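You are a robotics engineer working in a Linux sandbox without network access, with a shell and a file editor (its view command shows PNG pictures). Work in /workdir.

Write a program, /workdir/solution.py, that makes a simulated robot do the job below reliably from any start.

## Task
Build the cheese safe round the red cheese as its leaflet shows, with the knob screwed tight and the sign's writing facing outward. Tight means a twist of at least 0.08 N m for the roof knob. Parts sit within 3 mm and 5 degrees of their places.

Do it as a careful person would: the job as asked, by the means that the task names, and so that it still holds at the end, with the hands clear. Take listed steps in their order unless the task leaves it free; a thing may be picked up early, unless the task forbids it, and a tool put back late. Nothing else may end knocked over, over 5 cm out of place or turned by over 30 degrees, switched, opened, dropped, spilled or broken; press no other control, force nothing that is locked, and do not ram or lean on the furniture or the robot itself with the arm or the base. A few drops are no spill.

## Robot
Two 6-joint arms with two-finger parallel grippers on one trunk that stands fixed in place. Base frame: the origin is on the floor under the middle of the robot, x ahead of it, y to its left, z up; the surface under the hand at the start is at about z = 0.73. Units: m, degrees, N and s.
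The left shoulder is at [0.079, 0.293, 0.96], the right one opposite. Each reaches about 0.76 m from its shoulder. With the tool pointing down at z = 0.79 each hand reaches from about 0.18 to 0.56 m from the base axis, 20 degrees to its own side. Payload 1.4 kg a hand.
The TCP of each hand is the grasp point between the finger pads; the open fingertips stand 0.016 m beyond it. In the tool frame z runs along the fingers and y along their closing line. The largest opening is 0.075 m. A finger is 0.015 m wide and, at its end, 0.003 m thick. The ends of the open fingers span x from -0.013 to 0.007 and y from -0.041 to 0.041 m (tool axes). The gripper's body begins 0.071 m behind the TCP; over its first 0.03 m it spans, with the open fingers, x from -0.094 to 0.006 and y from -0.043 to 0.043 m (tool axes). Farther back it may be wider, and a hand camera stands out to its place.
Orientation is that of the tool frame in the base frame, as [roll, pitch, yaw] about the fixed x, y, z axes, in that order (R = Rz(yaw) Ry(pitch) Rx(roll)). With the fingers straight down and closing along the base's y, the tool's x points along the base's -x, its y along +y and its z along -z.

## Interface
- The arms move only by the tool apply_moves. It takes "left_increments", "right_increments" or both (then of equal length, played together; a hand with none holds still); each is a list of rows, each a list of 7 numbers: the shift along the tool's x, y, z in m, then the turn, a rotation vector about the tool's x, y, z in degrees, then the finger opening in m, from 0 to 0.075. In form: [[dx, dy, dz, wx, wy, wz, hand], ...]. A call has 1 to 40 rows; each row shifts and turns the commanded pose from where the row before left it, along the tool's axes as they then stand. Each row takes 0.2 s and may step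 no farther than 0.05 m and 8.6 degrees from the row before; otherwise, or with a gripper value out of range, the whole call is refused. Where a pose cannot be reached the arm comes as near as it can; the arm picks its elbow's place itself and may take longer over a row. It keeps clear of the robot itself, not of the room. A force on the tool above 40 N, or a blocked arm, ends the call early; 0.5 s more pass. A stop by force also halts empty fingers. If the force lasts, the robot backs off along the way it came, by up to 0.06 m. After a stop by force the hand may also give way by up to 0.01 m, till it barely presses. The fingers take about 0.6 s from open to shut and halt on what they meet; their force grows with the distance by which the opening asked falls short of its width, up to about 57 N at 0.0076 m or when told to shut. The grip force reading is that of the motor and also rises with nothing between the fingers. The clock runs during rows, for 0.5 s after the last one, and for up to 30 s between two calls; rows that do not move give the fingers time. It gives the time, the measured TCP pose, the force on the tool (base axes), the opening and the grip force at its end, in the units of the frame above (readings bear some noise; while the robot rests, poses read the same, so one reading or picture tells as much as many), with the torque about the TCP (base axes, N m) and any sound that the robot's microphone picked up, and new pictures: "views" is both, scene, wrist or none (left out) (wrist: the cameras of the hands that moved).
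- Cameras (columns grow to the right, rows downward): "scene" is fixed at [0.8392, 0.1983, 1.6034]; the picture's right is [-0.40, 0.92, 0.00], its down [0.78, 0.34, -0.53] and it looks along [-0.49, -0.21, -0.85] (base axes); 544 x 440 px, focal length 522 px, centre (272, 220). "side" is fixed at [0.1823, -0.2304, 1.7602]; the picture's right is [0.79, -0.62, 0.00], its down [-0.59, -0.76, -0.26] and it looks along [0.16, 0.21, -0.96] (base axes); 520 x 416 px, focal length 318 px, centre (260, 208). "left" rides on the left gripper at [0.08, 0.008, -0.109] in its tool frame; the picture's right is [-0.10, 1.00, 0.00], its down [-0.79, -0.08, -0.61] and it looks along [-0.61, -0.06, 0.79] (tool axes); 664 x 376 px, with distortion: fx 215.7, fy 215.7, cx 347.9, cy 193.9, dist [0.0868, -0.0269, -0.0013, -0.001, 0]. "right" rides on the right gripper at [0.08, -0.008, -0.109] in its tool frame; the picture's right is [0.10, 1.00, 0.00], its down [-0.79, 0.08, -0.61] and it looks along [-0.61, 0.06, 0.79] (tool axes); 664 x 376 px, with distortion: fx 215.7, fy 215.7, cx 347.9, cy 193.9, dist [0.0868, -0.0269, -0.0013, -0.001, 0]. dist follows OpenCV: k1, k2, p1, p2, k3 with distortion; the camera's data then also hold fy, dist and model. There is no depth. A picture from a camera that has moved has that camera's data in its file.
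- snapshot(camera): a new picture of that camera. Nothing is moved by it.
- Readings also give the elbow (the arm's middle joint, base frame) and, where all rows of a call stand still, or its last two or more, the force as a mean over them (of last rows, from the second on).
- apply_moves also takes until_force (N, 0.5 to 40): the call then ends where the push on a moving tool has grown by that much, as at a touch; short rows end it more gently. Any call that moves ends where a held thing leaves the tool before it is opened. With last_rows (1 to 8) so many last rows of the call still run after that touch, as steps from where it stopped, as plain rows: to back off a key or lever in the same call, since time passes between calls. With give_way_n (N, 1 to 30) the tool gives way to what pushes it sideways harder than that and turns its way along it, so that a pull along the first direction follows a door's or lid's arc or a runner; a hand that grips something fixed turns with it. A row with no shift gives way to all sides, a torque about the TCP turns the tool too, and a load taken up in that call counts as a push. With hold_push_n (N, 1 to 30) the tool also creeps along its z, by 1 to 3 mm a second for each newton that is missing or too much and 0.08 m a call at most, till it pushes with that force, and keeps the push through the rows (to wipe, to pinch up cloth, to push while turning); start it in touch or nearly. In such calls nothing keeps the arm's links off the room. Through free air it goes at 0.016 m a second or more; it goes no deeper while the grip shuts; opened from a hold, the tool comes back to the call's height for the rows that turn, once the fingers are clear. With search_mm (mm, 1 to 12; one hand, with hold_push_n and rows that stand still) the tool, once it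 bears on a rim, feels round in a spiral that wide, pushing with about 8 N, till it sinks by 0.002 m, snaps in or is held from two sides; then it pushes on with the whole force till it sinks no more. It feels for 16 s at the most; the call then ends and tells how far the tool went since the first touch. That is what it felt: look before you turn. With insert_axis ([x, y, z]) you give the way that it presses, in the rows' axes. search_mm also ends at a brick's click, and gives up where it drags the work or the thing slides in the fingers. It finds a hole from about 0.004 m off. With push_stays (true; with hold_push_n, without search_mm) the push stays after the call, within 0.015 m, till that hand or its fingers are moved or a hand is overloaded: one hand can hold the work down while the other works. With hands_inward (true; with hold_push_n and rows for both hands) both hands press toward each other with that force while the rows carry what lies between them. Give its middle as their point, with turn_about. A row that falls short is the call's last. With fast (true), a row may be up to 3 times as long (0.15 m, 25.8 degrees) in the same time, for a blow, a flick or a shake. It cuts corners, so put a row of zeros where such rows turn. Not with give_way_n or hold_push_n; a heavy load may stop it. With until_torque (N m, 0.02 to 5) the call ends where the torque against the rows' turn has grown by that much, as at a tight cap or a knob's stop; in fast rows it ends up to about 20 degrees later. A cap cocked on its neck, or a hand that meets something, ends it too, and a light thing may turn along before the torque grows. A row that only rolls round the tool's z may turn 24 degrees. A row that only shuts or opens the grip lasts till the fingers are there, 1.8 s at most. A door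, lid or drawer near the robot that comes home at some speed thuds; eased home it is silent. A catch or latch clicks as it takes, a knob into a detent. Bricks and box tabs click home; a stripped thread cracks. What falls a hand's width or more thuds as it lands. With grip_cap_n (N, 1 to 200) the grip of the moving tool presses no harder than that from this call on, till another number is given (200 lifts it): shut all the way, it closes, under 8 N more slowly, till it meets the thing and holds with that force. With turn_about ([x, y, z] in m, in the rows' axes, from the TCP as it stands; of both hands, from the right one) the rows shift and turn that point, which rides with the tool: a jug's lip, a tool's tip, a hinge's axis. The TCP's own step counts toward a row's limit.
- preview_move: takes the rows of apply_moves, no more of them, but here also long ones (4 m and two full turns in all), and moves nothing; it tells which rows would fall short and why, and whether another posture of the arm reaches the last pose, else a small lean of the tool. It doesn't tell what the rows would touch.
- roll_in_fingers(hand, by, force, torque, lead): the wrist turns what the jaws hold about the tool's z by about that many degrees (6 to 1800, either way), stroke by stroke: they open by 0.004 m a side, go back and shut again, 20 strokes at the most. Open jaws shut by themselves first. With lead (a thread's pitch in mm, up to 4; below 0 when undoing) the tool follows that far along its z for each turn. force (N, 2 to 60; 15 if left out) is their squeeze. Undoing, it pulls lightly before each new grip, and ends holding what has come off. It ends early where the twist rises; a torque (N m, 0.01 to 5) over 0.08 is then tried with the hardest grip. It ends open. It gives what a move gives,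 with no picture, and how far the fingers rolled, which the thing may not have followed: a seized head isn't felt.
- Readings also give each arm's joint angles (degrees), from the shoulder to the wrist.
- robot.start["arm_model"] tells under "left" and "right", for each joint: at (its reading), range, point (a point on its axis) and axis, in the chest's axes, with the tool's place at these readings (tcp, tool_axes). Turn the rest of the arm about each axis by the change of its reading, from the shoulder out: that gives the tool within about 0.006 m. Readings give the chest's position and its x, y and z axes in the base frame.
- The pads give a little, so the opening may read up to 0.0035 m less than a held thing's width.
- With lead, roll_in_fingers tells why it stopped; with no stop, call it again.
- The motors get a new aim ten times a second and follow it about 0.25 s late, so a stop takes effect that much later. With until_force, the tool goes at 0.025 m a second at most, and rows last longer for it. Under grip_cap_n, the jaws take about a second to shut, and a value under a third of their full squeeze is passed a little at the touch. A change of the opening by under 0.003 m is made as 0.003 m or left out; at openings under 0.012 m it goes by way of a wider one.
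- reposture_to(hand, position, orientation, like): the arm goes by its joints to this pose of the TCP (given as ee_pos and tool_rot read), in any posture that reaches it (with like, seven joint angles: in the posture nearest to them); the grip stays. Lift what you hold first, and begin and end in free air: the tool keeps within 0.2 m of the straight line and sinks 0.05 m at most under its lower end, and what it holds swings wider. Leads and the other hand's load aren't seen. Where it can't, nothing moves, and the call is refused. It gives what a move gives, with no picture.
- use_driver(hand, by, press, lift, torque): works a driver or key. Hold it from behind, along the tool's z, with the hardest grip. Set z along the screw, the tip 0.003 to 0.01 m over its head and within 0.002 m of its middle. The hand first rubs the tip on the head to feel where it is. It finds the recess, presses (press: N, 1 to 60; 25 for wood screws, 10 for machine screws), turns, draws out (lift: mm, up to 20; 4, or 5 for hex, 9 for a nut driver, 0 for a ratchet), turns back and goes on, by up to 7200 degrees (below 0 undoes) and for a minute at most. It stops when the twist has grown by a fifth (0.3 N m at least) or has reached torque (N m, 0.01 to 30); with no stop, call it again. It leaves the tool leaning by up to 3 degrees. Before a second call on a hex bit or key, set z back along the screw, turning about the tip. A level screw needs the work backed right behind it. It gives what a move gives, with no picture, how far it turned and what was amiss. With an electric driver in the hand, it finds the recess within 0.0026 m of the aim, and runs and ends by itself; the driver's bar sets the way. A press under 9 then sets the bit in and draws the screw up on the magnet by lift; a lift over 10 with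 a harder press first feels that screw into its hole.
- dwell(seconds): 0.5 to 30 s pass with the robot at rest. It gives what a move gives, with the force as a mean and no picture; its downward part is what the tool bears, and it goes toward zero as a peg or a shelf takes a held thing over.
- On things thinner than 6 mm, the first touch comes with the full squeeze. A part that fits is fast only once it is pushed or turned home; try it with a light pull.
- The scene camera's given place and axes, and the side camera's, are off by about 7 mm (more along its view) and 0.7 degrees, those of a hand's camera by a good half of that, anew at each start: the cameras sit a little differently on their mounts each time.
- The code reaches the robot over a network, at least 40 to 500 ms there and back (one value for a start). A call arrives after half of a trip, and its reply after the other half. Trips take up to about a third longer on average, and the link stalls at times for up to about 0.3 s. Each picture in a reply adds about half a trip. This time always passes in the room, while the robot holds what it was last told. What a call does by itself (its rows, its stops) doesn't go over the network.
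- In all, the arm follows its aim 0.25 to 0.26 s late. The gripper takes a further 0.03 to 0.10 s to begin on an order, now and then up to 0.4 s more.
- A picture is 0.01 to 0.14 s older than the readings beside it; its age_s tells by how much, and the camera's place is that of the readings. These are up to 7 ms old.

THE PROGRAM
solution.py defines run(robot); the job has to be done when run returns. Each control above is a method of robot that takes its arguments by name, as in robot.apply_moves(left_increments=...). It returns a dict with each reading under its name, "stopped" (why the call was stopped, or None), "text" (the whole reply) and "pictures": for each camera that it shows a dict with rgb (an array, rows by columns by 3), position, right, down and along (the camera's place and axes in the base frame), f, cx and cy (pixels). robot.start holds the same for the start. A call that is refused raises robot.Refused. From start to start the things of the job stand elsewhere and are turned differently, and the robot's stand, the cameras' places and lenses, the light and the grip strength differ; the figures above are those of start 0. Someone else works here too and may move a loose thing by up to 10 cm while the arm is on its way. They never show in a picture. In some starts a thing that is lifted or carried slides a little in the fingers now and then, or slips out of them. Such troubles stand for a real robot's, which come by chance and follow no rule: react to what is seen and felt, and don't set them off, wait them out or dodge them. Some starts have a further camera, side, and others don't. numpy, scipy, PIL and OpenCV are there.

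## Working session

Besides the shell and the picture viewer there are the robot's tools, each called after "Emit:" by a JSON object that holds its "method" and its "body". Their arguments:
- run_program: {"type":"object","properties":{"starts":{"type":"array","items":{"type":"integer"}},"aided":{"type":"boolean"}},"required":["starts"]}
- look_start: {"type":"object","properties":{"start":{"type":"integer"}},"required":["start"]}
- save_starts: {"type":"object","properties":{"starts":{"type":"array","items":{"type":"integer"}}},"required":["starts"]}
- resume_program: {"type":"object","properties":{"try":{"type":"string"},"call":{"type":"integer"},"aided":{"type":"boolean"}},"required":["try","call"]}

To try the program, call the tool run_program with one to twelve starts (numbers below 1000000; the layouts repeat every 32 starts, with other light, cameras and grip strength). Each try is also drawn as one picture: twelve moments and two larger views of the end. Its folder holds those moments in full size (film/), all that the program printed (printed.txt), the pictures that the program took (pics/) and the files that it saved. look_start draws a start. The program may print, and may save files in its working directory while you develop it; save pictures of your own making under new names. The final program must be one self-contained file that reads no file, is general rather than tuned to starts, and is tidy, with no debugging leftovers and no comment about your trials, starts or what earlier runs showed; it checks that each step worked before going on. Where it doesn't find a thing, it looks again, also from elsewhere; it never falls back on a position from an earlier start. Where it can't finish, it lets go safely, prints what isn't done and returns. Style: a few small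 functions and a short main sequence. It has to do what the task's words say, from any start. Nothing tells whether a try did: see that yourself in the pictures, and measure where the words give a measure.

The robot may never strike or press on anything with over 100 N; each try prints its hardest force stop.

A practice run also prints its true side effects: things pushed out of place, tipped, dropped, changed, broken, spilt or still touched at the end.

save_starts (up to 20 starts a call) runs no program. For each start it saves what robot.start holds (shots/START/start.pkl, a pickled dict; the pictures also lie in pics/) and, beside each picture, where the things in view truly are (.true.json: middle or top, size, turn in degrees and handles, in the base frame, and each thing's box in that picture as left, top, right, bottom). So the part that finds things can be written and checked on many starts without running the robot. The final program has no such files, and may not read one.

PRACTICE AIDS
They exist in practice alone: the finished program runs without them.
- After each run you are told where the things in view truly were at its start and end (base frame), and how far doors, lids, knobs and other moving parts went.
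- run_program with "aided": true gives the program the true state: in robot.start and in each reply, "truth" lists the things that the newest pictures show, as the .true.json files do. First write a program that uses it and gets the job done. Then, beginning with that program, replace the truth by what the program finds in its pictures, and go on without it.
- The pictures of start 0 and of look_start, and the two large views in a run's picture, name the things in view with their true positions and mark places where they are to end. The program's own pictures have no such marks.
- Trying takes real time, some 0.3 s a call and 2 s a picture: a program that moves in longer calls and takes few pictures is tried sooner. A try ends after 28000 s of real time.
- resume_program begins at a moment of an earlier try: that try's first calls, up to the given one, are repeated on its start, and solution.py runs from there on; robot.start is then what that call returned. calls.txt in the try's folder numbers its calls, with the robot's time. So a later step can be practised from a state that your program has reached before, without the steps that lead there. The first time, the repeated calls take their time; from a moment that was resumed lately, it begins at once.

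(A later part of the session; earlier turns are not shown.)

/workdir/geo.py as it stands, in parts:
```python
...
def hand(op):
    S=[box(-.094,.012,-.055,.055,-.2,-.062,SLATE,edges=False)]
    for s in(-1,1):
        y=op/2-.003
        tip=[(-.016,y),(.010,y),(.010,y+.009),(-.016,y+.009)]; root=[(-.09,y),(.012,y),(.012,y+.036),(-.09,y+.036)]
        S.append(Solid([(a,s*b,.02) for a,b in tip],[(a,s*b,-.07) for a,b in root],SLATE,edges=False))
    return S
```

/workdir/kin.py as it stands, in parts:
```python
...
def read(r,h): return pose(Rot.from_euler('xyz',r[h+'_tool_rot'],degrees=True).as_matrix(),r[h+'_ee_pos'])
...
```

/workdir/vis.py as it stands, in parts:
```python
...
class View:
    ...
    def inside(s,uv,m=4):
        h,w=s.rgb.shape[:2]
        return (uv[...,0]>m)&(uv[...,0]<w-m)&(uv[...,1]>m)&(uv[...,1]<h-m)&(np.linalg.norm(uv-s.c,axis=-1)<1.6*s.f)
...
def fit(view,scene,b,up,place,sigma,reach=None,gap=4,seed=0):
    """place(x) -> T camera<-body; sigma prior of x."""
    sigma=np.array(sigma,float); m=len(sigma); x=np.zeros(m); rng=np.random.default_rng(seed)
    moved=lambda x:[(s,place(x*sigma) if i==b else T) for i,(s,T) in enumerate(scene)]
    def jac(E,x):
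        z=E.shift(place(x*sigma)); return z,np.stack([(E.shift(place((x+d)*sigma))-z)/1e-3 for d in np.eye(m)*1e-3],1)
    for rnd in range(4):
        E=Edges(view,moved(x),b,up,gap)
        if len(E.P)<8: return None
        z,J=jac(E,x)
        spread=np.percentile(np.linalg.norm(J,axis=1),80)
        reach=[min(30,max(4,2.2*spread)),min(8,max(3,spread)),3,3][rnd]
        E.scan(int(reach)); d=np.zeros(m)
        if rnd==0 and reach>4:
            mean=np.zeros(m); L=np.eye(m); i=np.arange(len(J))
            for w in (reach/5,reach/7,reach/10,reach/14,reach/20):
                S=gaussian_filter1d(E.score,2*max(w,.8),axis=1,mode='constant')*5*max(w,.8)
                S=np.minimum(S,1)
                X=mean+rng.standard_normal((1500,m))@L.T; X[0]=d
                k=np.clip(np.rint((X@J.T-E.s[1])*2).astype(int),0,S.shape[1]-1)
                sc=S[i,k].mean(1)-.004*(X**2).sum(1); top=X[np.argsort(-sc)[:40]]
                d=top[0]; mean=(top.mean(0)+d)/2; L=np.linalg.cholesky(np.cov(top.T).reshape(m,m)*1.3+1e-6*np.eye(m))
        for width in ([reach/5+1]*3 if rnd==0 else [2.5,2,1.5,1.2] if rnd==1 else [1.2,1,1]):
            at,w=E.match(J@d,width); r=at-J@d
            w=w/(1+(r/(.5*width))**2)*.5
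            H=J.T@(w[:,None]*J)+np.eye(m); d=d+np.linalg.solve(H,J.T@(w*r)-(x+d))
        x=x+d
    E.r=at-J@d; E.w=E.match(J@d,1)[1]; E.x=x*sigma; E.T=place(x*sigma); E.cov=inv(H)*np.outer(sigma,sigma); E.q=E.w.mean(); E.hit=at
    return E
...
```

```bash
mkdir -p /workdir/src; cd /workdir/src; cat > a_geom.py <<'E'
"""Builds the cheese safe: dish, cheese, posts, screens, roof, knob and sign, in the leaflet's order.

Lengths are in mm. The board frame has its origin on the table under the middle of the base's ring,
x away from the robot and z up. The hand cameras are located by fitting the edges of a model of the
kit to their pictures, and every fit also refines a model of that arm's errors.
"""
import cv2
import numpy as np
from numpy.linalg import inv, norm
from scipy.ndimage import gaussian_filter1d
from scipy.spatial.transform import Rotation


class Failed(Exception):
    """A step could not be done."""


# ---------------------------------------------------------------- poses

def pose(turn=np.eye(3), place=(0, 0, 0)):
    T = np.eye(4)
    T[:3, :3], T[:3, 3] = turn, place
    return T


def twist(x):
    return pose(cv2.Rodrigues(np.array(x[3:], float))[0], x[:3])


def untwist(T):
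    return np.r_[T[:3, 3], Rotation.from_matrix(T[:3, :3]).as_rotvec()]


def at(x=0, y=0, z=0, yaw=0):
    return twist([x, y, z, 0, 0, np.radians(yaw)])


def aim(place, heading=0, lean=0):
    """Tool pose with the fingers leaning from straight down toward the heading."""
    return at(*place, heading) @ twist([0, 0, 0, 0, np.radians(180 - lean), 0])


def gap(A, B):
    """Shift and turn, in the common axes, that take pose A to pose B."""
    return np.r_[B[:3, 3] - A[:3, 3], Rotation.from_matrix(B[:3, :3] @ A[:3, :3].T).as_rotvec()]


def nudged(T, step):
    return pose(twist(step)[:3, :3] @ T[:3, :3], T[:3, 3] + step[:3])


def raised(T, height):
    return at(z=height) @ T


def apply(T, points):
    return np.asarray(points) @ T[:3, :3].T + T[:3, 3]


def unit(v):
    return v / np.maximum(norm(v, axis=-1, keepdims=True), 1e-12)


def slope(f, x, steps):
    """Jacobian of f at x by forward differences."""
    here = f(x)
    return np.stack([(f(x + d) - here) / d.sum() for d in np.diag(steps)], -1)


def spread(shift, turn):
    """Six standard deviations from those of the shift (mm) and the turn (degrees)."""
    return np.r_[np.ones(3) * shift, np.ones(3) * np.radians(turn)]


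# ---------------------------------------------------------------- shapes

class Solid:
    """Convex solid between two polygons. edges: 'all', 'top' or 'none' of them show in pictures."""

    def __init__(self, low, high, colour, edges='all'):
        low, high = np.array(low, float), np.array(high, float)
        n = len(low)
        k = np.arange(n)
        after = (k + 1) % n
        self.corners, self.colour = np.vstack([low, high]), np.array(colour, float)
        self.middle = self.corners.mean(0)
        self.radius = norm(self.corners - self.middle, axis=1).max()
        normals = np.vstack([np.cross(high[after] - low, high - low[after]),
                             np.cross(low, low[after]).sum(0), np.cross(high, high[after]).sum(0)])
        faces = np.vstack([(low + high + low[after] + high[after]) / 4, low.mean(0), high.mean(0)])
        self.normals = unit(normals * np.sign(((faces - self.middle) * normals).sum(1))[:, None])
        self.offsets = (self.normals * faces).sum(1)
        table = np.r_[np.c_[k + n, after + n, k, 0 * k + n + 1], np.c_[k, after, k, 0 * k + n],
                      np.c_[after, after + n, k, after]]
        self.edges = table[:{'all': None, 'top': n, 'none': 0}[edges]]


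def box(x0, x1, y0, y1, z0, z1, colour, edges='all'):
    outline = [(x0, y0), (x1, y0), (x1, y1), (x0, y1)]
    return Solid([(*p, z0) for p in outline], [(*p, z1) for p in outline], colour, edges)


def block(x, y, half_x, half_y, z0, z1, colour, edges='all'):
    return box(x - half_x, x + half_x, y - half_y, y + half_y, z0, z1, colour, edges)


def drum(r0, r1, z0, z1, colour, x=0, y=0, edges='all'):
    n = 32 if r0 > 8 else 16
    a = np.arange(n) * 2 * np.pi / n
    ring = np.c_[np.cos(a), np.sin(a), 0 * a] * (1 + (np.pi / n) ** 2 / 3)
    return Solid(ring * r0 + [x, y, z0], ring * r1 + [x, y, z1], colour, edges)


def cast(scene, eye, rays):
    """First hits of rays on a list of (solids, pose): distance, index in the list, normal, colour."""
    count = len(rays)
    depth, which = np.full(count, np.inf), np.full(count, -1)
    normal, colour = np.zeros((count, 3)), np.tile(UNKNOWN, (count, 1))
    for index, (solids, T) in enumerate(scene):
        start, ways = apply(inv(T), eye), rays @ T[:3, :3]
        for solid in solids:
            to = solid.middle - start
            along = ways @ to
            i = np.flatnonzero((to @ to - along ** 2 < solid.radius ** 2) & (along - solid.radius < depth))
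            if not len(i):
                continue
            rate = ways[i] @ solid.normals.T + 1e-12
            cut = (solid.offsets - solid.normals @ start) / rate
            entries = np.where(rate < 0, cut, -np.inf)
            entry = entries.max(1)
            hit = (entry > 0) & (entry < np.minimum(depth[i], np.where(rate > 0, cut, np.inf).min(1)))
            i = i[hit]
            depth[i], which[i], colour[i] = entry[hit], index, solid.colour
            normal[i] = solid.normals[entries[hit].argmax(1)] @ T[:3, :3].T
    return depth, which, normal, colour * (.72 + .28 * np.clip(normal[:, 2:], -.5, 1)) ** 1.3


def distance(scene, points):
    """Least distance of the points from a list of (solids, pose); below 0 inside."""
    least = np.inf
    for solids, T in scene:
        local = apply(inv(T), points)
        for solid in solids:
            least = min(least, (local @ solid.normals.T - solid.offsets).max(-1).min())
    return least

E
cat > b_kit.py <<'E'

# ---------------------------------------------------------------- the kit

GREEN, WALNUT, PINE, LIME = (92, 130, 92), (128, 85, 65), (200, 150, 90), (215, 210, 195)
CHINA, WAX, SLATE, STEEL = (215, 213, 208), (170, 35, 32), (60, 60, 64), (170, 170, 170)
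TABLE, HOLE, MESH, UNKNOWN = (200, 168, 120), (30, 20, 15), (120, 105, 85), (170., 155., 135.)

BOARD_TOP, BASE_TOP, POST_LENGTH, TENON, PITCH = 10, 34, 95, 15, 62
POST_TOP = BASE_TOP + POST_LENGTH
CORNERS = [(1, -1), (1, 1), (-1, -1), (-1, 1)]

BENCH = [box(-240, 500, -550, 700, -20, 0, TABLE, 'none'), box(-207.4, 116.8, -317.2, 341.7, 0, 10, GREEN),
         block(70.1, 220, 18, 105, 10, 27.8, PINE), block(-101, 252, 86, 65, 10, 30, PINE),
         block(-175, 117, 10, 32, 10, 22, PINE)]
BASE = [box(-101, 80, -80, 80, 10, 34, WALNUT), drum(43.5, 43.5, 34, 39, WALNUT),
        block(-89, 0, 3.2, 27, 33, 34.05, HOLE, 'top'),
        *[block(PITCH * a, PITCH * b, 7.5, 7.5, 33, 34.05, HOLE, 'top') for a, b in CORNERS]]
DISH = [drum(38, 38, 0, 20, CHINA)]
CHEESE = [drum(25, 28, -21, -17, WAX), drum(28, 28, -17, 17, WAX), drum(28, 25, 17, 21, WAX)]
POST = [box(-12, 6, -12, 6, 0, 95, PINE), box(6, 12, -12, -4.2, 0, 95, PINE), box(-12, -4.2, 6, 12, 0, 95, PINE),
        box(4.2, 12, 4.2, 12, 0, 95, PINE), drum(4, 4, 95, 101.5, PINE, -1, -1), block(0, 0, 7, 7, -15, 0, PINE)]
SCREEN = [block(0, 0, 3.5, 55, 80.5, 94, LIME), block(0, 0, 3.5, 55, 0, 13.5, LIME),
          block(0, -48.2, 3.5, 6.8, 13.5, 80.5, LIME), block(0, 48.2, 3.5, 6.8, 13.5, 80.5, LIME),
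          block(0, 0, .4, 42, 13, 81, MESH, 'none')]
ROOF = [block(0, 0, 80, 80, 0, 12, WALNUT), drum(2.5, 2.5, 12, 24.5, STEEL),
        *[drum(5, 5, 11, 12.05, HOLE, 63 * a, 63 * b, 'top') for a, b in CORNERS]]
KNOB = [drum(9, 9, 0, 14, PINE), drum(16, 16, 14, 26, PINE), drum(16, 12, 26, 30, PINE)]
SIGN = [block(0, 0, 2.5, 26, 0, 46, SLATE)]

# Sections of a finger in the tool frame: z, back x, front x, inner y, outer y.
FINGER = [(16, -4.2, 5.2, 0, 2.6), (9, -12.1, 5.6, 0, 4), (-9.4, -27.6, 5.1, .5, 7.3),
          (-51.9, -65.4, 6, 3.3, 23.9), (-63, -70, 7.5, 1.8, 23.7)]
PALM = [box(-94, 8, -50, 50, -101, -60, SLATE, 'none'), drum(32, 32, -230, -101, SLATE, -44, 0, 'none')]


def hand_shape(opening):
    solids = list(PALM)
    for side in (-1, 1):
        cuts = [[(x, side * (opening / 2 + y), z) for x, y in ((back, inner), (front, inner), (front, outer), (back, outer))]
                for z, back, front, inner, outer in FINGER]
        solids += [Solid(a, b, SLATE) for a, b in zip(cuts, cuts[1:])]
    return solids


class Part:
    """A thing on the bench. While held, pose follows the hand by grip; a landmark helps to locate the cameras."""

    def __init__(self, name, solids, place=None, landmark=True):
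        self.name, self.solids, self.pose, self.landmark = name, solids, place, landmark
        self.grip = None

E
cat > c_vision.py <<'E'

# ---------------------------------------------------------------- pictures

def tint(rgb):
    """Redness, yellowness and brightness, as logarithms."""
    log = np.log(rgb + 12)
    return np.stack([log[..., 0] - log[..., 1], log[..., 1] - log[..., 2], log.mean(-1)], -1)


class View:
    """A hand camera's picture, with the camera's pose in the board frame."""

    def __init__(self, picture, camera):
        self.rgb, self.camera = np.asarray(picture['rgb'], np.float32), camera
        self.f, self.lens = picture['f'], picture['dist']
        self.centre = np.array([picture['cx'], picture['cy']]) - .4

    def project(self, points):
        x, y = np.moveaxis(points[..., :2] / np.maximum(points[..., 2:], .1), -1, 0)
        k1, k2, p1, p2 = self.lens[:4]
        r = np.minimum(x * x + y * y, 3)
        gain = 1 + k1 * r + k2 * r * r + 2 * p1 * y + 2 * p2 * x
        return np.stack([x * gain + p2 * r, y * gain + p1 * r], -1) * self.f + self.centre

    def pixels(self, points):
        return self.project(apply(inv(self.camera), points))

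    def rays(self, pixels):
        ways = np.concatenate([(pixels - self.centre) / self.f, np.ones_like(pixels[..., :1])], -1)
        for _ in range(8):
            ways[..., :2] += (pixels - self.project(ways)) / self.f * .9
        return unit(ways) @ self.camera[:3, :3].T

    def shows(self, pixels):
        size = np.array(self.rgb.shape[1::-1])
        return ((pixels > 3) & (pixels < size - 4)).all(-1) & (norm(pixels - self.centre, axis=-1) < 1.6 * self.f)


def sample(image, pixels):
    return cv2.remap(image, pixels.astype(np.float32), None, cv2.INTER_LINEAR, borderMode=cv2.BORDER_REPLICATE)


def edge_points(view, solids, T, spacing):
    """Points and directions, in the board frame, along the outlines and creases that face the camera."""
    eye = apply(inv(T), view.camera[:3, 3])
    ends = []
    for solid in solids:
        a, b, f, g = solid.edges.T
        front = solid.normals @ eye > solid.offsets
        seen = (front[f] != front[g]) | (front[f] & ((solid.normals[f] * solid.normals[g]).sum(1) < .85))
        ends.append(np.hstack([solid.corners[a[seen]], solid.corners[b[seen]]]))
    a, b = np.hsplit(np.vstack(ends), 2)
    lengths = np.minimum(norm(b - a, axis=1) / norm((a + b) / 2 - eye, axis=1) * view.f / spacing, 60)
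    marks = np.arange(.5, lengths.sum())
    i = np.searchsorted(np.cumsum(lengths), marks)
    share = (np.cumsum(lengths)[i] - marks) / lengths[i]
    return apply(T, a[i] + share[:, None] * (b - a)[i]), unit(b - a)[i] @ T[:3, :3].T


class Edges:
    """The clearly visible edge points of the tracked shapes, and the picture's edges across each of them."""

    def __init__(self, view, tracked, others, spacing):
        points, ways = map(np.vstack, zip(*[edge_points(view, *shape, spacing) for shape in tracked]))
        keep = view.shows(view.pixels(points))
        points, ways = points[keep], ways[keep]
        pixels, eye = view.pixels(points), view.camera[:3, 3]
        along, far = view.pixels(points + ways * .1) - pixels, norm(points - eye, axis=1)
        across = unit(along) @ [[0, 1], [-1, 0]]
        probes = pixels + np.array([-2.2, -.4, .4, 2.2])[:, None, None] * across
        depth, which, normal, colour = [a.reshape(4, len(points), *a.shape[1:])
                                        for a in cast(tracked + others, eye, view.rays(probes.reshape(-1, 2)))]
        same = (abs(np.diff(normal, axis=0)).sum(-1) < .6) & (abs(np.diff(colour, axis=0)).sum(-1) < 25)
        own = (abs(depth[1:3] - far) < 4) & (which[1:3] < len(tracked))
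        keep = same[0] & ~same[1] & same[2] & own.any(0) & (depth.min(0) > .93 * far) & (depth[1:3].min(0) > far - 3)
        keep &= norm(along, axis=1) > .025 * view.f / far
        self.view, self.points, self.pixels, self.across = view, points[keep], pixels[keep], across[keep]
        self.contrast = (tint(colour[3]) - tint(colour[0]))[keep]
        self.slack = (np.array([.1, .14, .35]) + .35 * abs(self.contrast)) \
            * np.where((which >= 0).all(0)[keep, None], 1, [3, 3, 1.2])

    def scan(self, reach):
        """Scores every brightness or colour step within reach (pixels) by its likeness to the one expected."""
        offsets = np.arange(-reach - 3, reach + 3.1, .5)
        line = self.pixels[:, None] + offsets[:, None] * self.across[:, None]
        along = (self.across @ [[0, 1], [-1, 0]])[:, None]
        rgb = gaussian_filter1d(sum(sample(self.view.rgb, line + k * along) for k in (-1, 0, 1)) / 3, 1.2, axis=1)
        contrast = tint(rgb[:, 9:-1]) - tint(rgb[:, 1:-9])
        like = np.exp(-.5 * (((contrast - self.contrast[:, None]) / self.slack[:, None]) ** 2).sum(-1))
        steep = norm(rgb[:, 5:-3] - rgb[:, 3:-5], axis=-1)
        before, here, after = steep[:, :-2], steep[:, 1:-1], steep[:, 2:]
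        self.offsets = offsets[5:-5]
        self.found = self.offsets + .12 * np.sign(contrast[..., 2]) \
            + np.clip(.25 * (before - after) / np.minimum(before - 2 * here + after, -1e-6), -.5, .5)
        self.score = (here >= before) * (here > after) * like * here ** 2 / (here ** 2 + 36) * self.view.shows(line[:, 5:-5])

    def shifts(self, move):
        return ((self.view.pixels(apply(move, self.points)) - self.pixels) * self.across).sum(1)

    def match(self, expected, width):
        weights = self.score * np.exp(-.5 * ((self.found - expected[:, None]) / width) ** 2)
        best = np.arange(len(weights)), weights.argmax(1)
        return self.found[best] - expected, weights[best]

    def search(self, J, reach):
        """The step, in standard deviations, at which most points meet a likely edge."""
        rows = np.arange(len(J))

        def score(steps, stage):
            width = max(reach / 5 * .7 ** stage, .8)
            soft = np.minimum(gaussian_filter1d(self.score, 2 * width, axis=1, mode='constant') * 5 * width, 1)
            columns = np.clip(np.rint((steps @ J.T - self.offsets[0]) * 2).astype(int), 0, soft.shape[1] - 1)
            return soft[rows, columns].mean(1) - .003 * (steps ** 2).sum(1)
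        return best_of(score, J.shape[1], 5, 1200)


def best_of(score, size, stages, count):
    """Maximises score(steps, stage) by drawing ever closer round the best steps."""
    draw = np.random.default_rng(0)
    best, middle, shape = np.zeros(size), np.zeros(size), np.eye(size)
    for stage in range(stages):
        steps = np.vstack([best, middle + draw.standard_normal((count, size)) @ shape.T])
        top = steps[np.argsort(-score(steps, stage))[:40]]
        best, middle = top[0], (top[0] + top.mean(0)) / 2
        shape = np.linalg.cholesky(np.atleast_2d(np.cov(top.T)) * 1.4 + 1e-6 * np.eye(size))
    return best


class Fit:
    """Moves the tracked shapes, by a twist in the given frame, till their edges lie on the picture's.

    doubt is the twist's covariance, or its six standard deviations. Gives the twist, the move in the
    board frame, the information that the picture holds on the twist, and the mean match (0 to 1).
    """

    def __init__(self, view, tracked, others, frame, doubt, spacing=4):
        root = np.diag(doubt) if np.ndim(doubt) == 1 else np.linalg.cholesky(doubt)
        back = inv(frame)
        x, self.match, self.count, self.information = np.zeros(6), 0, 0, np.zeros((6, 6))

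        def move(x):
            return frame @ twist(root @ x) @ back
        for stage, widths in enumerate(((3, 2.5, 2), (2, 1.5, 1.2, 1), (1, 1, 1))):
            edges = Edges(view, [(solids, move(x) @ T) for solids, T in tracked], others, spacing)
            if len(edges.points) < 10:
                self.match = 0
                break
            undo = inv(move(x))
            J = slope(lambda y: edges.shifts(move(y) @ undo), x, [1e-3] * 6)
            reach = int(np.clip(2.5 * np.percentile(norm(J, axis=1), 80), 4, (30, 6, 4)[stage]))
            edges.scan(reach)
            step = edges.search(J, reach) if stage == 0 and reach > 4 else np.zeros(6)
            for width in widths:
                miss, weights = edges.match(J @ step, width)
                self.match, self.count = weights.mean(), len(weights)
                weights = 2 * weights / (1 + (2 * miss / width) ** 2)
                H = J.T @ (weights[:, None] * J)
                step = step + np.linalg.solve(H + np.eye(6), J.T @ (weights * miss) - x - step)
            x = x + step
            self.information = inv(root).T @ H @ inv(root)
        self.twist, self.move, self.surprise = root @ x, move(x), norm(x)
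        self.doubt = inv(self.information + inv(root @ root.T))

E
cat > d_arm.py <<'E'

# ---------------------------------------------------------------- arms

class Arm:
    """One arm with a running estimate of its errors: where the board lies from its foot (6), the offsets
    of its joints (6), their play (6), their sag under gravity (6) and the camera's seat on the hand (6)."""

    BOARD, OFFSET, PLAY, SAG, SEAT = [slice(k, k + 6) for k in range(0, 30, 6)]
    PLAY_SIZE = np.radians([.12, .08, .08, .12, .12, .2])

    def __init__(self, robot, side):
        self.robot, self.side, self.held = robot, side, None
        self.sign = 1 if side == 'left' else -1
        model, used = robot.start['arm_model'][side], [0, 1, 3, 4, 5, 6]
        chest = np.array(robot.start['chest position']) * 1000
        self.zero, self.limits = np.radians(model['at'])[used], np.radians(model['range'])[used]
        self.limits[2, 0] = np.radians(18)
        self.axes, self.pivots = unit(np.array(model['axis'])[used]), np.array(model['point'])[used] * 1000 + chest
        self.home = pose(Rotation.from_matrix(np.transpose(model['tool_axes'])).as_matrix(),
                         np.array(model['tcp']) * 1000 + chest)
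        along = unit(np.array([-.6091, -.0597 * self.sign, .7909]))
        down = unit(np.cross(along, [-.0985 * self.sign, .995, 0]))
        self.mount = pose(np.c_[np.cross(down, along), down, along], [80.1, 8 * self.sign, -109.2])
        self.board = at(500, -30, 730)
        self.errors = np.zeros(30)
        self.errors[self.SAG] = np.radians([0, .06, .1, .4, .2, 0])
        self.doubt = np.diag(np.r_[spread([60, 80, 6], [1, 1, 5]), np.radians([1, 1.5, 1.5, 2.5, 2, 3.5]), self.PLAY_SIZE,
                                   np.radians([.001, .03, .05, .2, .15, .001]), spread([2.5, 2.5, 4], .25)] ** 2)
        self.q = self.zero
        self.take(robot.start)
        self.command, self.opening = self.reading, 75

    def take(self, reply):
        """Takes in a reply's readings; the play is forgotten as the joints move."""
        self.reply, side = reply, self.side
        self.reading = pose(Rotation.from_euler('xyz', reply[side + '_tool_rot'], degrees=True).as_matrix(),
                            np.array(reply[side + '_ee_pos']) * 1000)
        self.width, self.force = reply[side + '_grip_width'] * 1000, np.array(reply[side + '_contact_force'])
        q = self.settle(self.chain, self.reading, np.radians(reply[side + '_joint angles'])[[0, 1, 3, 4, 5, 6]])
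        kept = np.ones(30)
        kept[self.PLAY] = .9 * np.exp(-abs(q - self.q) / .2)
        self.errors, self.doubt, self.q = self.errors * kept, self.doubt * np.outer(kept, kept), q
        self.doubt[self.PLAY, self.PLAY] += np.diag((1 - kept[self.PLAY] ** 2) * self.PLAY_SIZE ** 2)
        if self.held:
            self.held.pose = self.tool() @ self.held.grip

    def chain(self, q):
        """The tool's pose at these joint angles, its Jacobian and the joints' places."""
        T, axes, pivots = np.eye(4), [], []
        for axis, pivot, angle in zip(self.axes, self.pivots, q - self.zero):
            axes.append(T[:3, :3] @ axis)
            pivots.append(apply(T, pivot))
            turn = cv2.Rodrigues(axis * angle)[0]
            T = T @ pose(turn, pivot - turn @ pivot)
        T = T @ self.home
        return T, np.hstack([np.cross(axes, T[:3, 3] - pivots), axes]).T, np.array(pivots)

    def true_chain(self, q, errors=None):
        """As chain, with the errors put in and in the board frame."""
        e = self.errors if errors is None else errors
        T, J, p = self.chain(q)
        weights = np.array([0, 12.7, 9.8, 4.4, 3.9, 7.4])
        middles = np.array([p[0], (p[1] + p[2]) / 2, (p[2] + p[3]) / 2, p[3], p[4], p[5] + 40 * T[:3, 2]])
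        levers = np.triu(np.tile(weights, (6, 1)))[..., None] * (middles - p[:, None])
        torque = (np.cross(levers.sum(1), [0, 0, -.001]) * J[3:].T).sum(1)
        T, J, p = self.chain(q + e[self.OFFSET] + e[self.PLAY] + e[self.SAG] * torque)
        back = inv(self.board @ twist(e[self.BOARD]))
        return back @ T, np.kron(np.eye(2), back[:3, :3]) @ J, apply(back, p)

    @staticmethod
    def settle(chain, goal, q):
        """Joint angles near q at which chain gives the goal, or None."""
        scale = spread(1, 300 * 57.3)
        for _ in range(30):
            T, J, _ = chain(q)
            miss, J = gap(T, goal) * scale, J * scale[:, None]
            if abs(miss).max() < .01:
                return q
            step = np.linalg.solve(J.T @ J + 4 * np.eye(6), J.T @ miss)
            q = q + step * min(1, .4 / abs(step).max())
        return None

    def joints_for(self, goal, margin=1):
        """Joint angles that truly put the tool at the goal, with margin (degrees) to spare, or None."""
        to = (self.board @ goal)[:2, 3] - self.pivots[0, :2]
        bearing = -self.sign * np.arctan2(to[1], to[0])
        q = self.settle(self.true_chain, goal, np.r_[bearing, np.radians([35, 80, 45, 90, 0])])
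        if q is not None and (np.minimum(q - self.limits[:, 0], self.limits[:, 1] - q) > np.radians(margin)).all():
            return q
        return None

    def tool(self):
        return self.true_chain(self.q)[0]

    def camera(self, errors=None):
        e = self.errors if errors is None else errors
        return self.true_chain(self.q, e)[0] @ self.mount @ twist(e[self.SEAT])

    def shape(self):
        return hand_shape(self.width), self.tool()

    def expect(self, place):
        """How a twist of place(errors) depends on the errors, and that twist's covariance."""
        back = inv(place(self.errors))
        J = slope(lambda e: untwist(back @ place(e)), self.errors, [1e-5] * 30)
        return J, J @ self.doubt @ J.T

    def learn(self, place, seen, information):
        """Kalman step: place(errors) was seen to be this pose."""
        errors, noise = self.errors, inv(information + np.diag(spread(300, 90) ** -2)) + np.diag(spread(.1, .03) ** 2)
        for _ in range(3):
            J = slope(lambda e: untwist(inv(seen) @ place(e)), errors, [1e-5] * 30)
            gain = self.doubt @ J.T @ inv(J @ self.doubt @ J.T + noise)
            errors = self.errors + gain @ (J @ (errors - self.errors) - untwist(inv(seen) @ place(errors)))
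        doubt = self.doubt - gain @ J @ self.doubt
        self.errors, self.doubt = errors, (doubt + doubt.T) / 2
        if self.held:
            self.held.pose = self.tool() @ self.held.grip

    def play(self, commands, **options):
        """Runs through commanded poses, 0.2 s each."""
        for first in range(0, len(commands), 40):
            rows = []
            for T in commands[first:first + 40]:
                step = untwist(inv(self.command) @ T)
                rows.append([*(step[:3] / 1000).tolist(), *np.degrees(step[3:]).tolist(), float(self.opening) / 1000])
                self.command = T
            self.take(self.robot.apply_moves(**{self.side + '_increments': rows}, **options))
            if self.reply['stopped'] or 'out of reach' in self.reply['text']:
                self.command = self.reading
                return False
        return True

    def route(self, goals, pace):
        """Commanded poses from goal to goal, evenly in the joints, about pace mm apart."""
        commands, q = [], self.settle(self.chain, self.command, self.q)
        for goal in goals:
            end = self.joints_for(goal, 0)
            if end is None:
                raise Failed('the %s arm cannot reach' % self.side)
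            way = gap(self.chain(q)[0], self.chain(end)[0])
            count = int(max(norm(way[:3]) / pace, np.degrees(max(norm(way[3:]), abs(end - q).max())) / min(6, pace / 2))) + 1
            commands += [self.chain(q + (end - q) * k / count)[0] for k in range(1, count + 1)]
            q = end
        return commands

    def move(self, *goals, pace=25, **options):
        return self.play(self.route(goals, pace), **options)

    def slide(self, goal, pace=8, **options):
        """Moves in a straight line."""
        start = self.true_chain(self.settle(self.chain, self.command, self.q))[0]
        way = gap(start, goal)
        count = int(norm(way[:3]) / 15) + 1
        return self.move(*[nudged(start, way * k / count) for k in range(1, count + 1)], pace=pace, **options)

    def fingers(self, opening, **options):
        self.opening = opening
        self.play([self.command] * 3, **options)

E
cat > e_bench.py <<'E'

# ---------------------------------------------------------------- looking

class Bench:
    """The arms, and what is known of the things on the table."""

    def __init__(self, robot):
        self.robot = robot
        self.left, self.right = self.arms = Arm(robot, 'left'), Arm(robot, 'right')
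        self.board, self.base = Part('board', BENCH, at()), Part('base', BASE, at())
        self.posts = [Part('post', POST, at(70, 133 + 58 * k, 28, yaw)) for k, yaw in enumerate((180, -90, 0, -90))]
        self.screens = [Part('screen', SCREEN, at(-32 - 46 * k, 252, 13)) for k in range(4)]
        self.roof, self.sign = Part('roof', ROOF, at(30, -218, 21.4)), Part('sign', SIGN, at(-175, 117, 12))
        self.dish, self.cheese = Part('dish', DISH, landmark=False), Part('cheese', CHEESE, landmark=False)
        self.knob = Part('knob', KNOB, landmark=False)
        self.parts = [self.board, self.base, self.dish, self.cheese, *self.posts, *self.screens, self.roof, self.knob, self.sign]

    def shapes(self, test=lambda part: True):
        return [(part.solids, part.pose) for part in self.parts if part.pose is not None and test(part)]

    def hands(self):
        return [arm.shape() for arm in self.arms]

    def picture(self, arm):
        return View(self.robot.snapshot(camera=arm.side)['pictures'][arm.side], arm.camera())

    def look(self, arm, view=None):
        """Takes a picture and finds the camera's true pose in it from the landmarks."""
        view = view or self.picture(arm)
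        marks, others = self.shapes(lambda p: p.landmark), self.shapes(lambda p: not p.landmark) + self.hands()
        doubt = arm.expect(arm.camera)[1] + np.diag(spread(.7, .2) ** 2)
        fit = Fit(view, marks, others, view.camera, doubt * 2)
        view.located = fit.match > .2 and fit.count > 60
        if view.located:
            arm.learn(arm.camera, view.camera @ inv(twist(fit.twist)), fit.information)
        view.camera = arm.camera()
        return view

    def seat_camera(self, arm, view):
        """Finds from the fingers' outline how the camera sits on the hand."""
        def seat(errors):
            return arm.mount @ twist(errors[arm.SEAT])
        view.camera = arm.camera()
        fit = Fit(view, [arm.shape()], [], view.camera, arm.expect(seat)[1] + np.diag(spread(.5, .05) ** 2), 3)
        if fit.match > .25:
            arm.learn(seat, seat(arm.errors) @ inv(twist(fit.twist)), fit.information / 4)
        view.camera = arm.camera()

    def find_board(self, arm):
        """Roughly, by its green; then by its edges. Tells whether it was found."""
        view = self.picture(arm)
        self.seat_camera(arm, view)
        colour = tint(cv2.blur(view.rgb, (3, 3)))
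        green = np.where((colour[..., 0] < -.06) & (colour[..., 1] > .08), 1, -1).astype(np.float32)
        grid = np.mgrid[:len(green):4, :green.shape[1]:4][::-1].transpose(1, 2, 0).astype(float)
        hidden = cast(self.hands(), view.camera[:3, 3], view.rays(grid.reshape(-1, 2)))[1].reshape(grid.shape[:2]) >= 0
        green *= cv2.resize((~hidden & view.shows(grid)).astype(np.float32), green.shape[::-1])
        spots = np.mgrid[-255:165:12, -380:400:12, 10:11].reshape(3, -1).T
        seen = cast(self.shapes(), view.camera[:3, 3], unit(spots - view.camera[:3, 3]))[3]
        expected = np.where(seen[:, 1] > seen[:, 0], 1, -.6)
        local, root = apply(inv(view.camera), spots), np.linalg.cholesky(arm.expect(arm.camera)[1])

        def score(steps, stage):
            twists = steps @ root.T
            points = (local - twists[:, None, :3]) @ Rotation.from_rotvec(twists[:, 3:]).as_matrix()
            soft = cv2.GaussianBlur(green, (0, 0), 1 + 10 * .7 ** stage)
            values = cv2.remap(soft, view.project(points).astype(np.float32), None, cv2.INTER_LINEAR)
            return (values * expected).mean(1) - .001 * (steps ** 2).sum(1)
        view.camera = view.camera @ twist(root @ best_of(score, 6, 12, 500))
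        pivot = pose(place=(-50, 0, 10))
        fit = Fit(view, self.shapes(), [(arm.shape()[0], view.camera @ inv(arm.camera()) @ arm.tool())], pivot, spread(5, 1.5))
        if fit.match > .28 and fit.count > 200:
            arm.learn(arm.camera, inv(fit.move) @ view.camera, np.diag(spread(1.5, .3) ** -2))
            view.camera = arm.camera()
            return self.look(arm, view).located
        return False

E
cat > dev.py <<'E'

# ======== development harness ========
import time as _time, pickle as _pickle, os as _os
np.set_printoptions(precision=2, suppress=True, linewidth=200)
_LOG = open('dev.log', 'w'); _N = [0]; _T0 = _time.time(); _CALL = [0]; TRUTH = {}
def log(*a):
    print('[%d]' % _CALL[0], *a, file=_LOG); _LOG.flush()
def show(x): return np.r_[x[:3], np.degrees(x[3:])]
_fit_init = Fit.__init__
def _fit(self, view, tracked, others, frame, doubt, *a, **k):
    _fit_init(self, view, tracked, others, frame, doubt, *a, **k)
    import sys
    who = sys._getframe(1).f_code.co_name
    p = sys._getframe(1).f_locals.get('part'); who += ':' + p.name if p is not None else ''
    log('   fit', getattr(view, 'n', -1), who, 'm %.2f n %d s %.1f' % (self.match, self.count, self.surprise), show(self.twist), 'sd', show(np.sqrt(np.diag(self.doubt))))
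    if hasattr(view, 'n') and DRAW:
        try:
            E = Edges(view, [(s, self.move @ T) for s, T in tracked], others, 3); E.scan(4); w = E.match(np.zeros(len(E.points)), 1)[1]
            view.marks.append((who, E.pixels.astype(np.float32), w.astype(np.float32)))
            _pickle.dump(view.marks, open('m%03d.pkl' % view.n, 'wb'))
        except Exception as e: pass
Fit.__init__ = _fit
DRAW = True
_picture = Bench.picture
def _pic(self, arm):
    view = _picture(self, arm); _N[0] += 1; view.n = _N[0]; view.marks = []
    if DRAW:
        cv2.imwrite('p%03d.png' % view.n, view.rgb[..., ::-1].astype(np.uint8))
        _pickle.dump(dict(side=arm.side, camera=view.camera, parts=[(p.name, p.pose, p.landmark, p.grip) for p in self.parts], hands=[(a.width, a.tool()) for a in self.arms], errors=arm.errors, doubt=arm.doubt, q=arm.q), open('s%03d.pkl' % view.n, 'wb'))
    log('picture', view.n, arm.side)
    return view
Bench.picture = _pic
class _Robot:
    def __init__(s, r): s._r = r; s.start = r.start; s.Refused = r.Refused; s.note(r.start)
    def note(s, r):
        if 'truth' in r:
            TRUTH['now'] = r['truth']
            for t in r['truth']:
                if 'board' in t['name']: TRUTH['o'] = np.array(t['centre']) * [1000, 1000, 0] + [45, -12, 730]
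    def __getattr__(s, name):
        f = getattr(s._r, name)
        def g(**k):
            r = f(**k); _CALL[0] += 1; s.note(r)
            if name != 'snapshot' and 'text' in r:
                extra = [l for l in r['text'].split('\n') if not l.startswith(('time_s', 'left_', 'right_', 'chest', 'left joints allow', 'right joints allow', 'pictures', 'truth'))]
                if extra or r.get('stopped'): log('   !!', name, r.get('stopped'), extra)
            return r
        return g
def truth(name):
    return [(np.round(np.array(t['centre']) * 1000 - TRUTH.get('o', 0)).tolist(), t['yaw'], t['tilt']) for t in TRUTH.get('now', []) if name in t['name']]
_play = Arm.play
def _p(self, commands, **o):
    ok = _play(self, commands, **o)
    log(self.side, len(commands), 'rows', o or '', 'tool', self.tool()[:3, 3], 'lag', (self.reading - self.command)[:3, 3], 'F', self.force, 'w %.1f' % self.width, 't', self.reply['time_s'])
    return ok
Arm.play = _p
_run = run
def run(robot):
    try: _run(_Robot(robot))
    except Exception:
        import traceback; log(traceback.format_exc()); print(traceback.format_exc()[-600:])
    log('real %.0f s' % (_time.time() - _T0))
E
cd ..; cat > build.sh <<'E'
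#!/bin/bash
# usage: build.sh [experiment file | final]
cd /workdir
if [ "$1" = final ]; then cat src/[a-h]_*.py > solution.py
else cat src/[a-h]_*.py $1 src/dev.py > solution.py; fi
python3 -m py_compile solution.py && wc -l solution.py
E
chmod +x build.sh
cat > lib.py <<'E'
import glob,pickle
exec(''.join(open(f).read() for f in sorted(glob.glob('/workdir/src/[a-h]_*.py'))))
np.set_printoptions(precision=2, suppress=True, linewidth=200)
def show(x): return np.r_[x[:3], np.degrees(x[3:])]
E
cat > t5.py <<'E'
from lib import *
import time,json
class R:
    def __init__(s,st): s.start=st
    def snapshot(s,camera): return s.start
fi=Fit.__init__; ms=[]
def f2(s,*a,**k): fi(s,*a,**k); ms.append((round(float(s.match),2),s.count))
Fit.__init__=f2
for i in range(32):
    st=pickle.load(open(f'shots/{i}/start.pkl','rb')); b=Bench(R(st))
    tr=[t for t in json.load(open(f'shots/{i}/pics/000_right.true.json'))['things'] if 'board' in t['name']][0]['centre']
    for arm in b.arms:
        t=time.time(); ms.clear(); ok=b.find_board(arm)
        if not ok or i<3: print(i,arm.side,ok,ms,arm.reading[:3,3],(arm.board@twist(arm.errors[:6]))[:3,3]-np.array(tr)*1000-[45,-12,-15],np.degrees(arm.errors[6:12]),round(time.time()-t,1))
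E
export OMP_NUM_THREADS=1; python3 t5.py
```

```text
0 left True [(0.49, 275), (0.47, 876), (0.46, 880)] [348.7 183.7 963.7] [ 4.39 -1.33 -0.77] [-0.01 -0.61 -0.58 -1.    0.04  0.05] 2.2
0 right True [(0.53, 274), (0.49, 757), (0.49, 757)] [ 313.  -115.1  963.7] [-10.01  14.45  -1.28] [-0.23 -0.21 -0.14  0.6  -1.01  2.24] 2.1
1 left True [(0.53, 278), (0.48, 743), (0.49, 745)] [340.9 197.7 963.9] [ 6.47  0.24 -0.46] [ 0.08 -0.84 -0.7  -1.6  -0.34 -0.64] 1.7
1 right True [(0.44, 309), (0.45, 591), (0.45, 591)] [ 315.7 -106.2  964. ] [ 2.3  -6.7  -0.97] [ 0.12 -0.47 -0.29 -0.07  1.27 -1.08] 1.5
2 left True [(0.56, 274), (0.53, 614), (0.53, 601)] [ 282.7  179.  1025. ] [-16.9  -17.01  -1.45] [-0.1   0.06  0.16  1.55 -0.78  1.17] 1.6
2 right True [(0.51, 286), (0.5, 615), (0.5, 615)] [ 318.7 -101.   963.8] [-5.09 10.09 -0.81] [-0.03 -0.29 -0.13  0.25 -2.19  0.51] 1.9
19 left False [(0.56, 281), (0.13, 363)] [252. 475. 963.] [-35.  42.   0.] [0. 0. 0. 0. 0. 0.] 1.2
```

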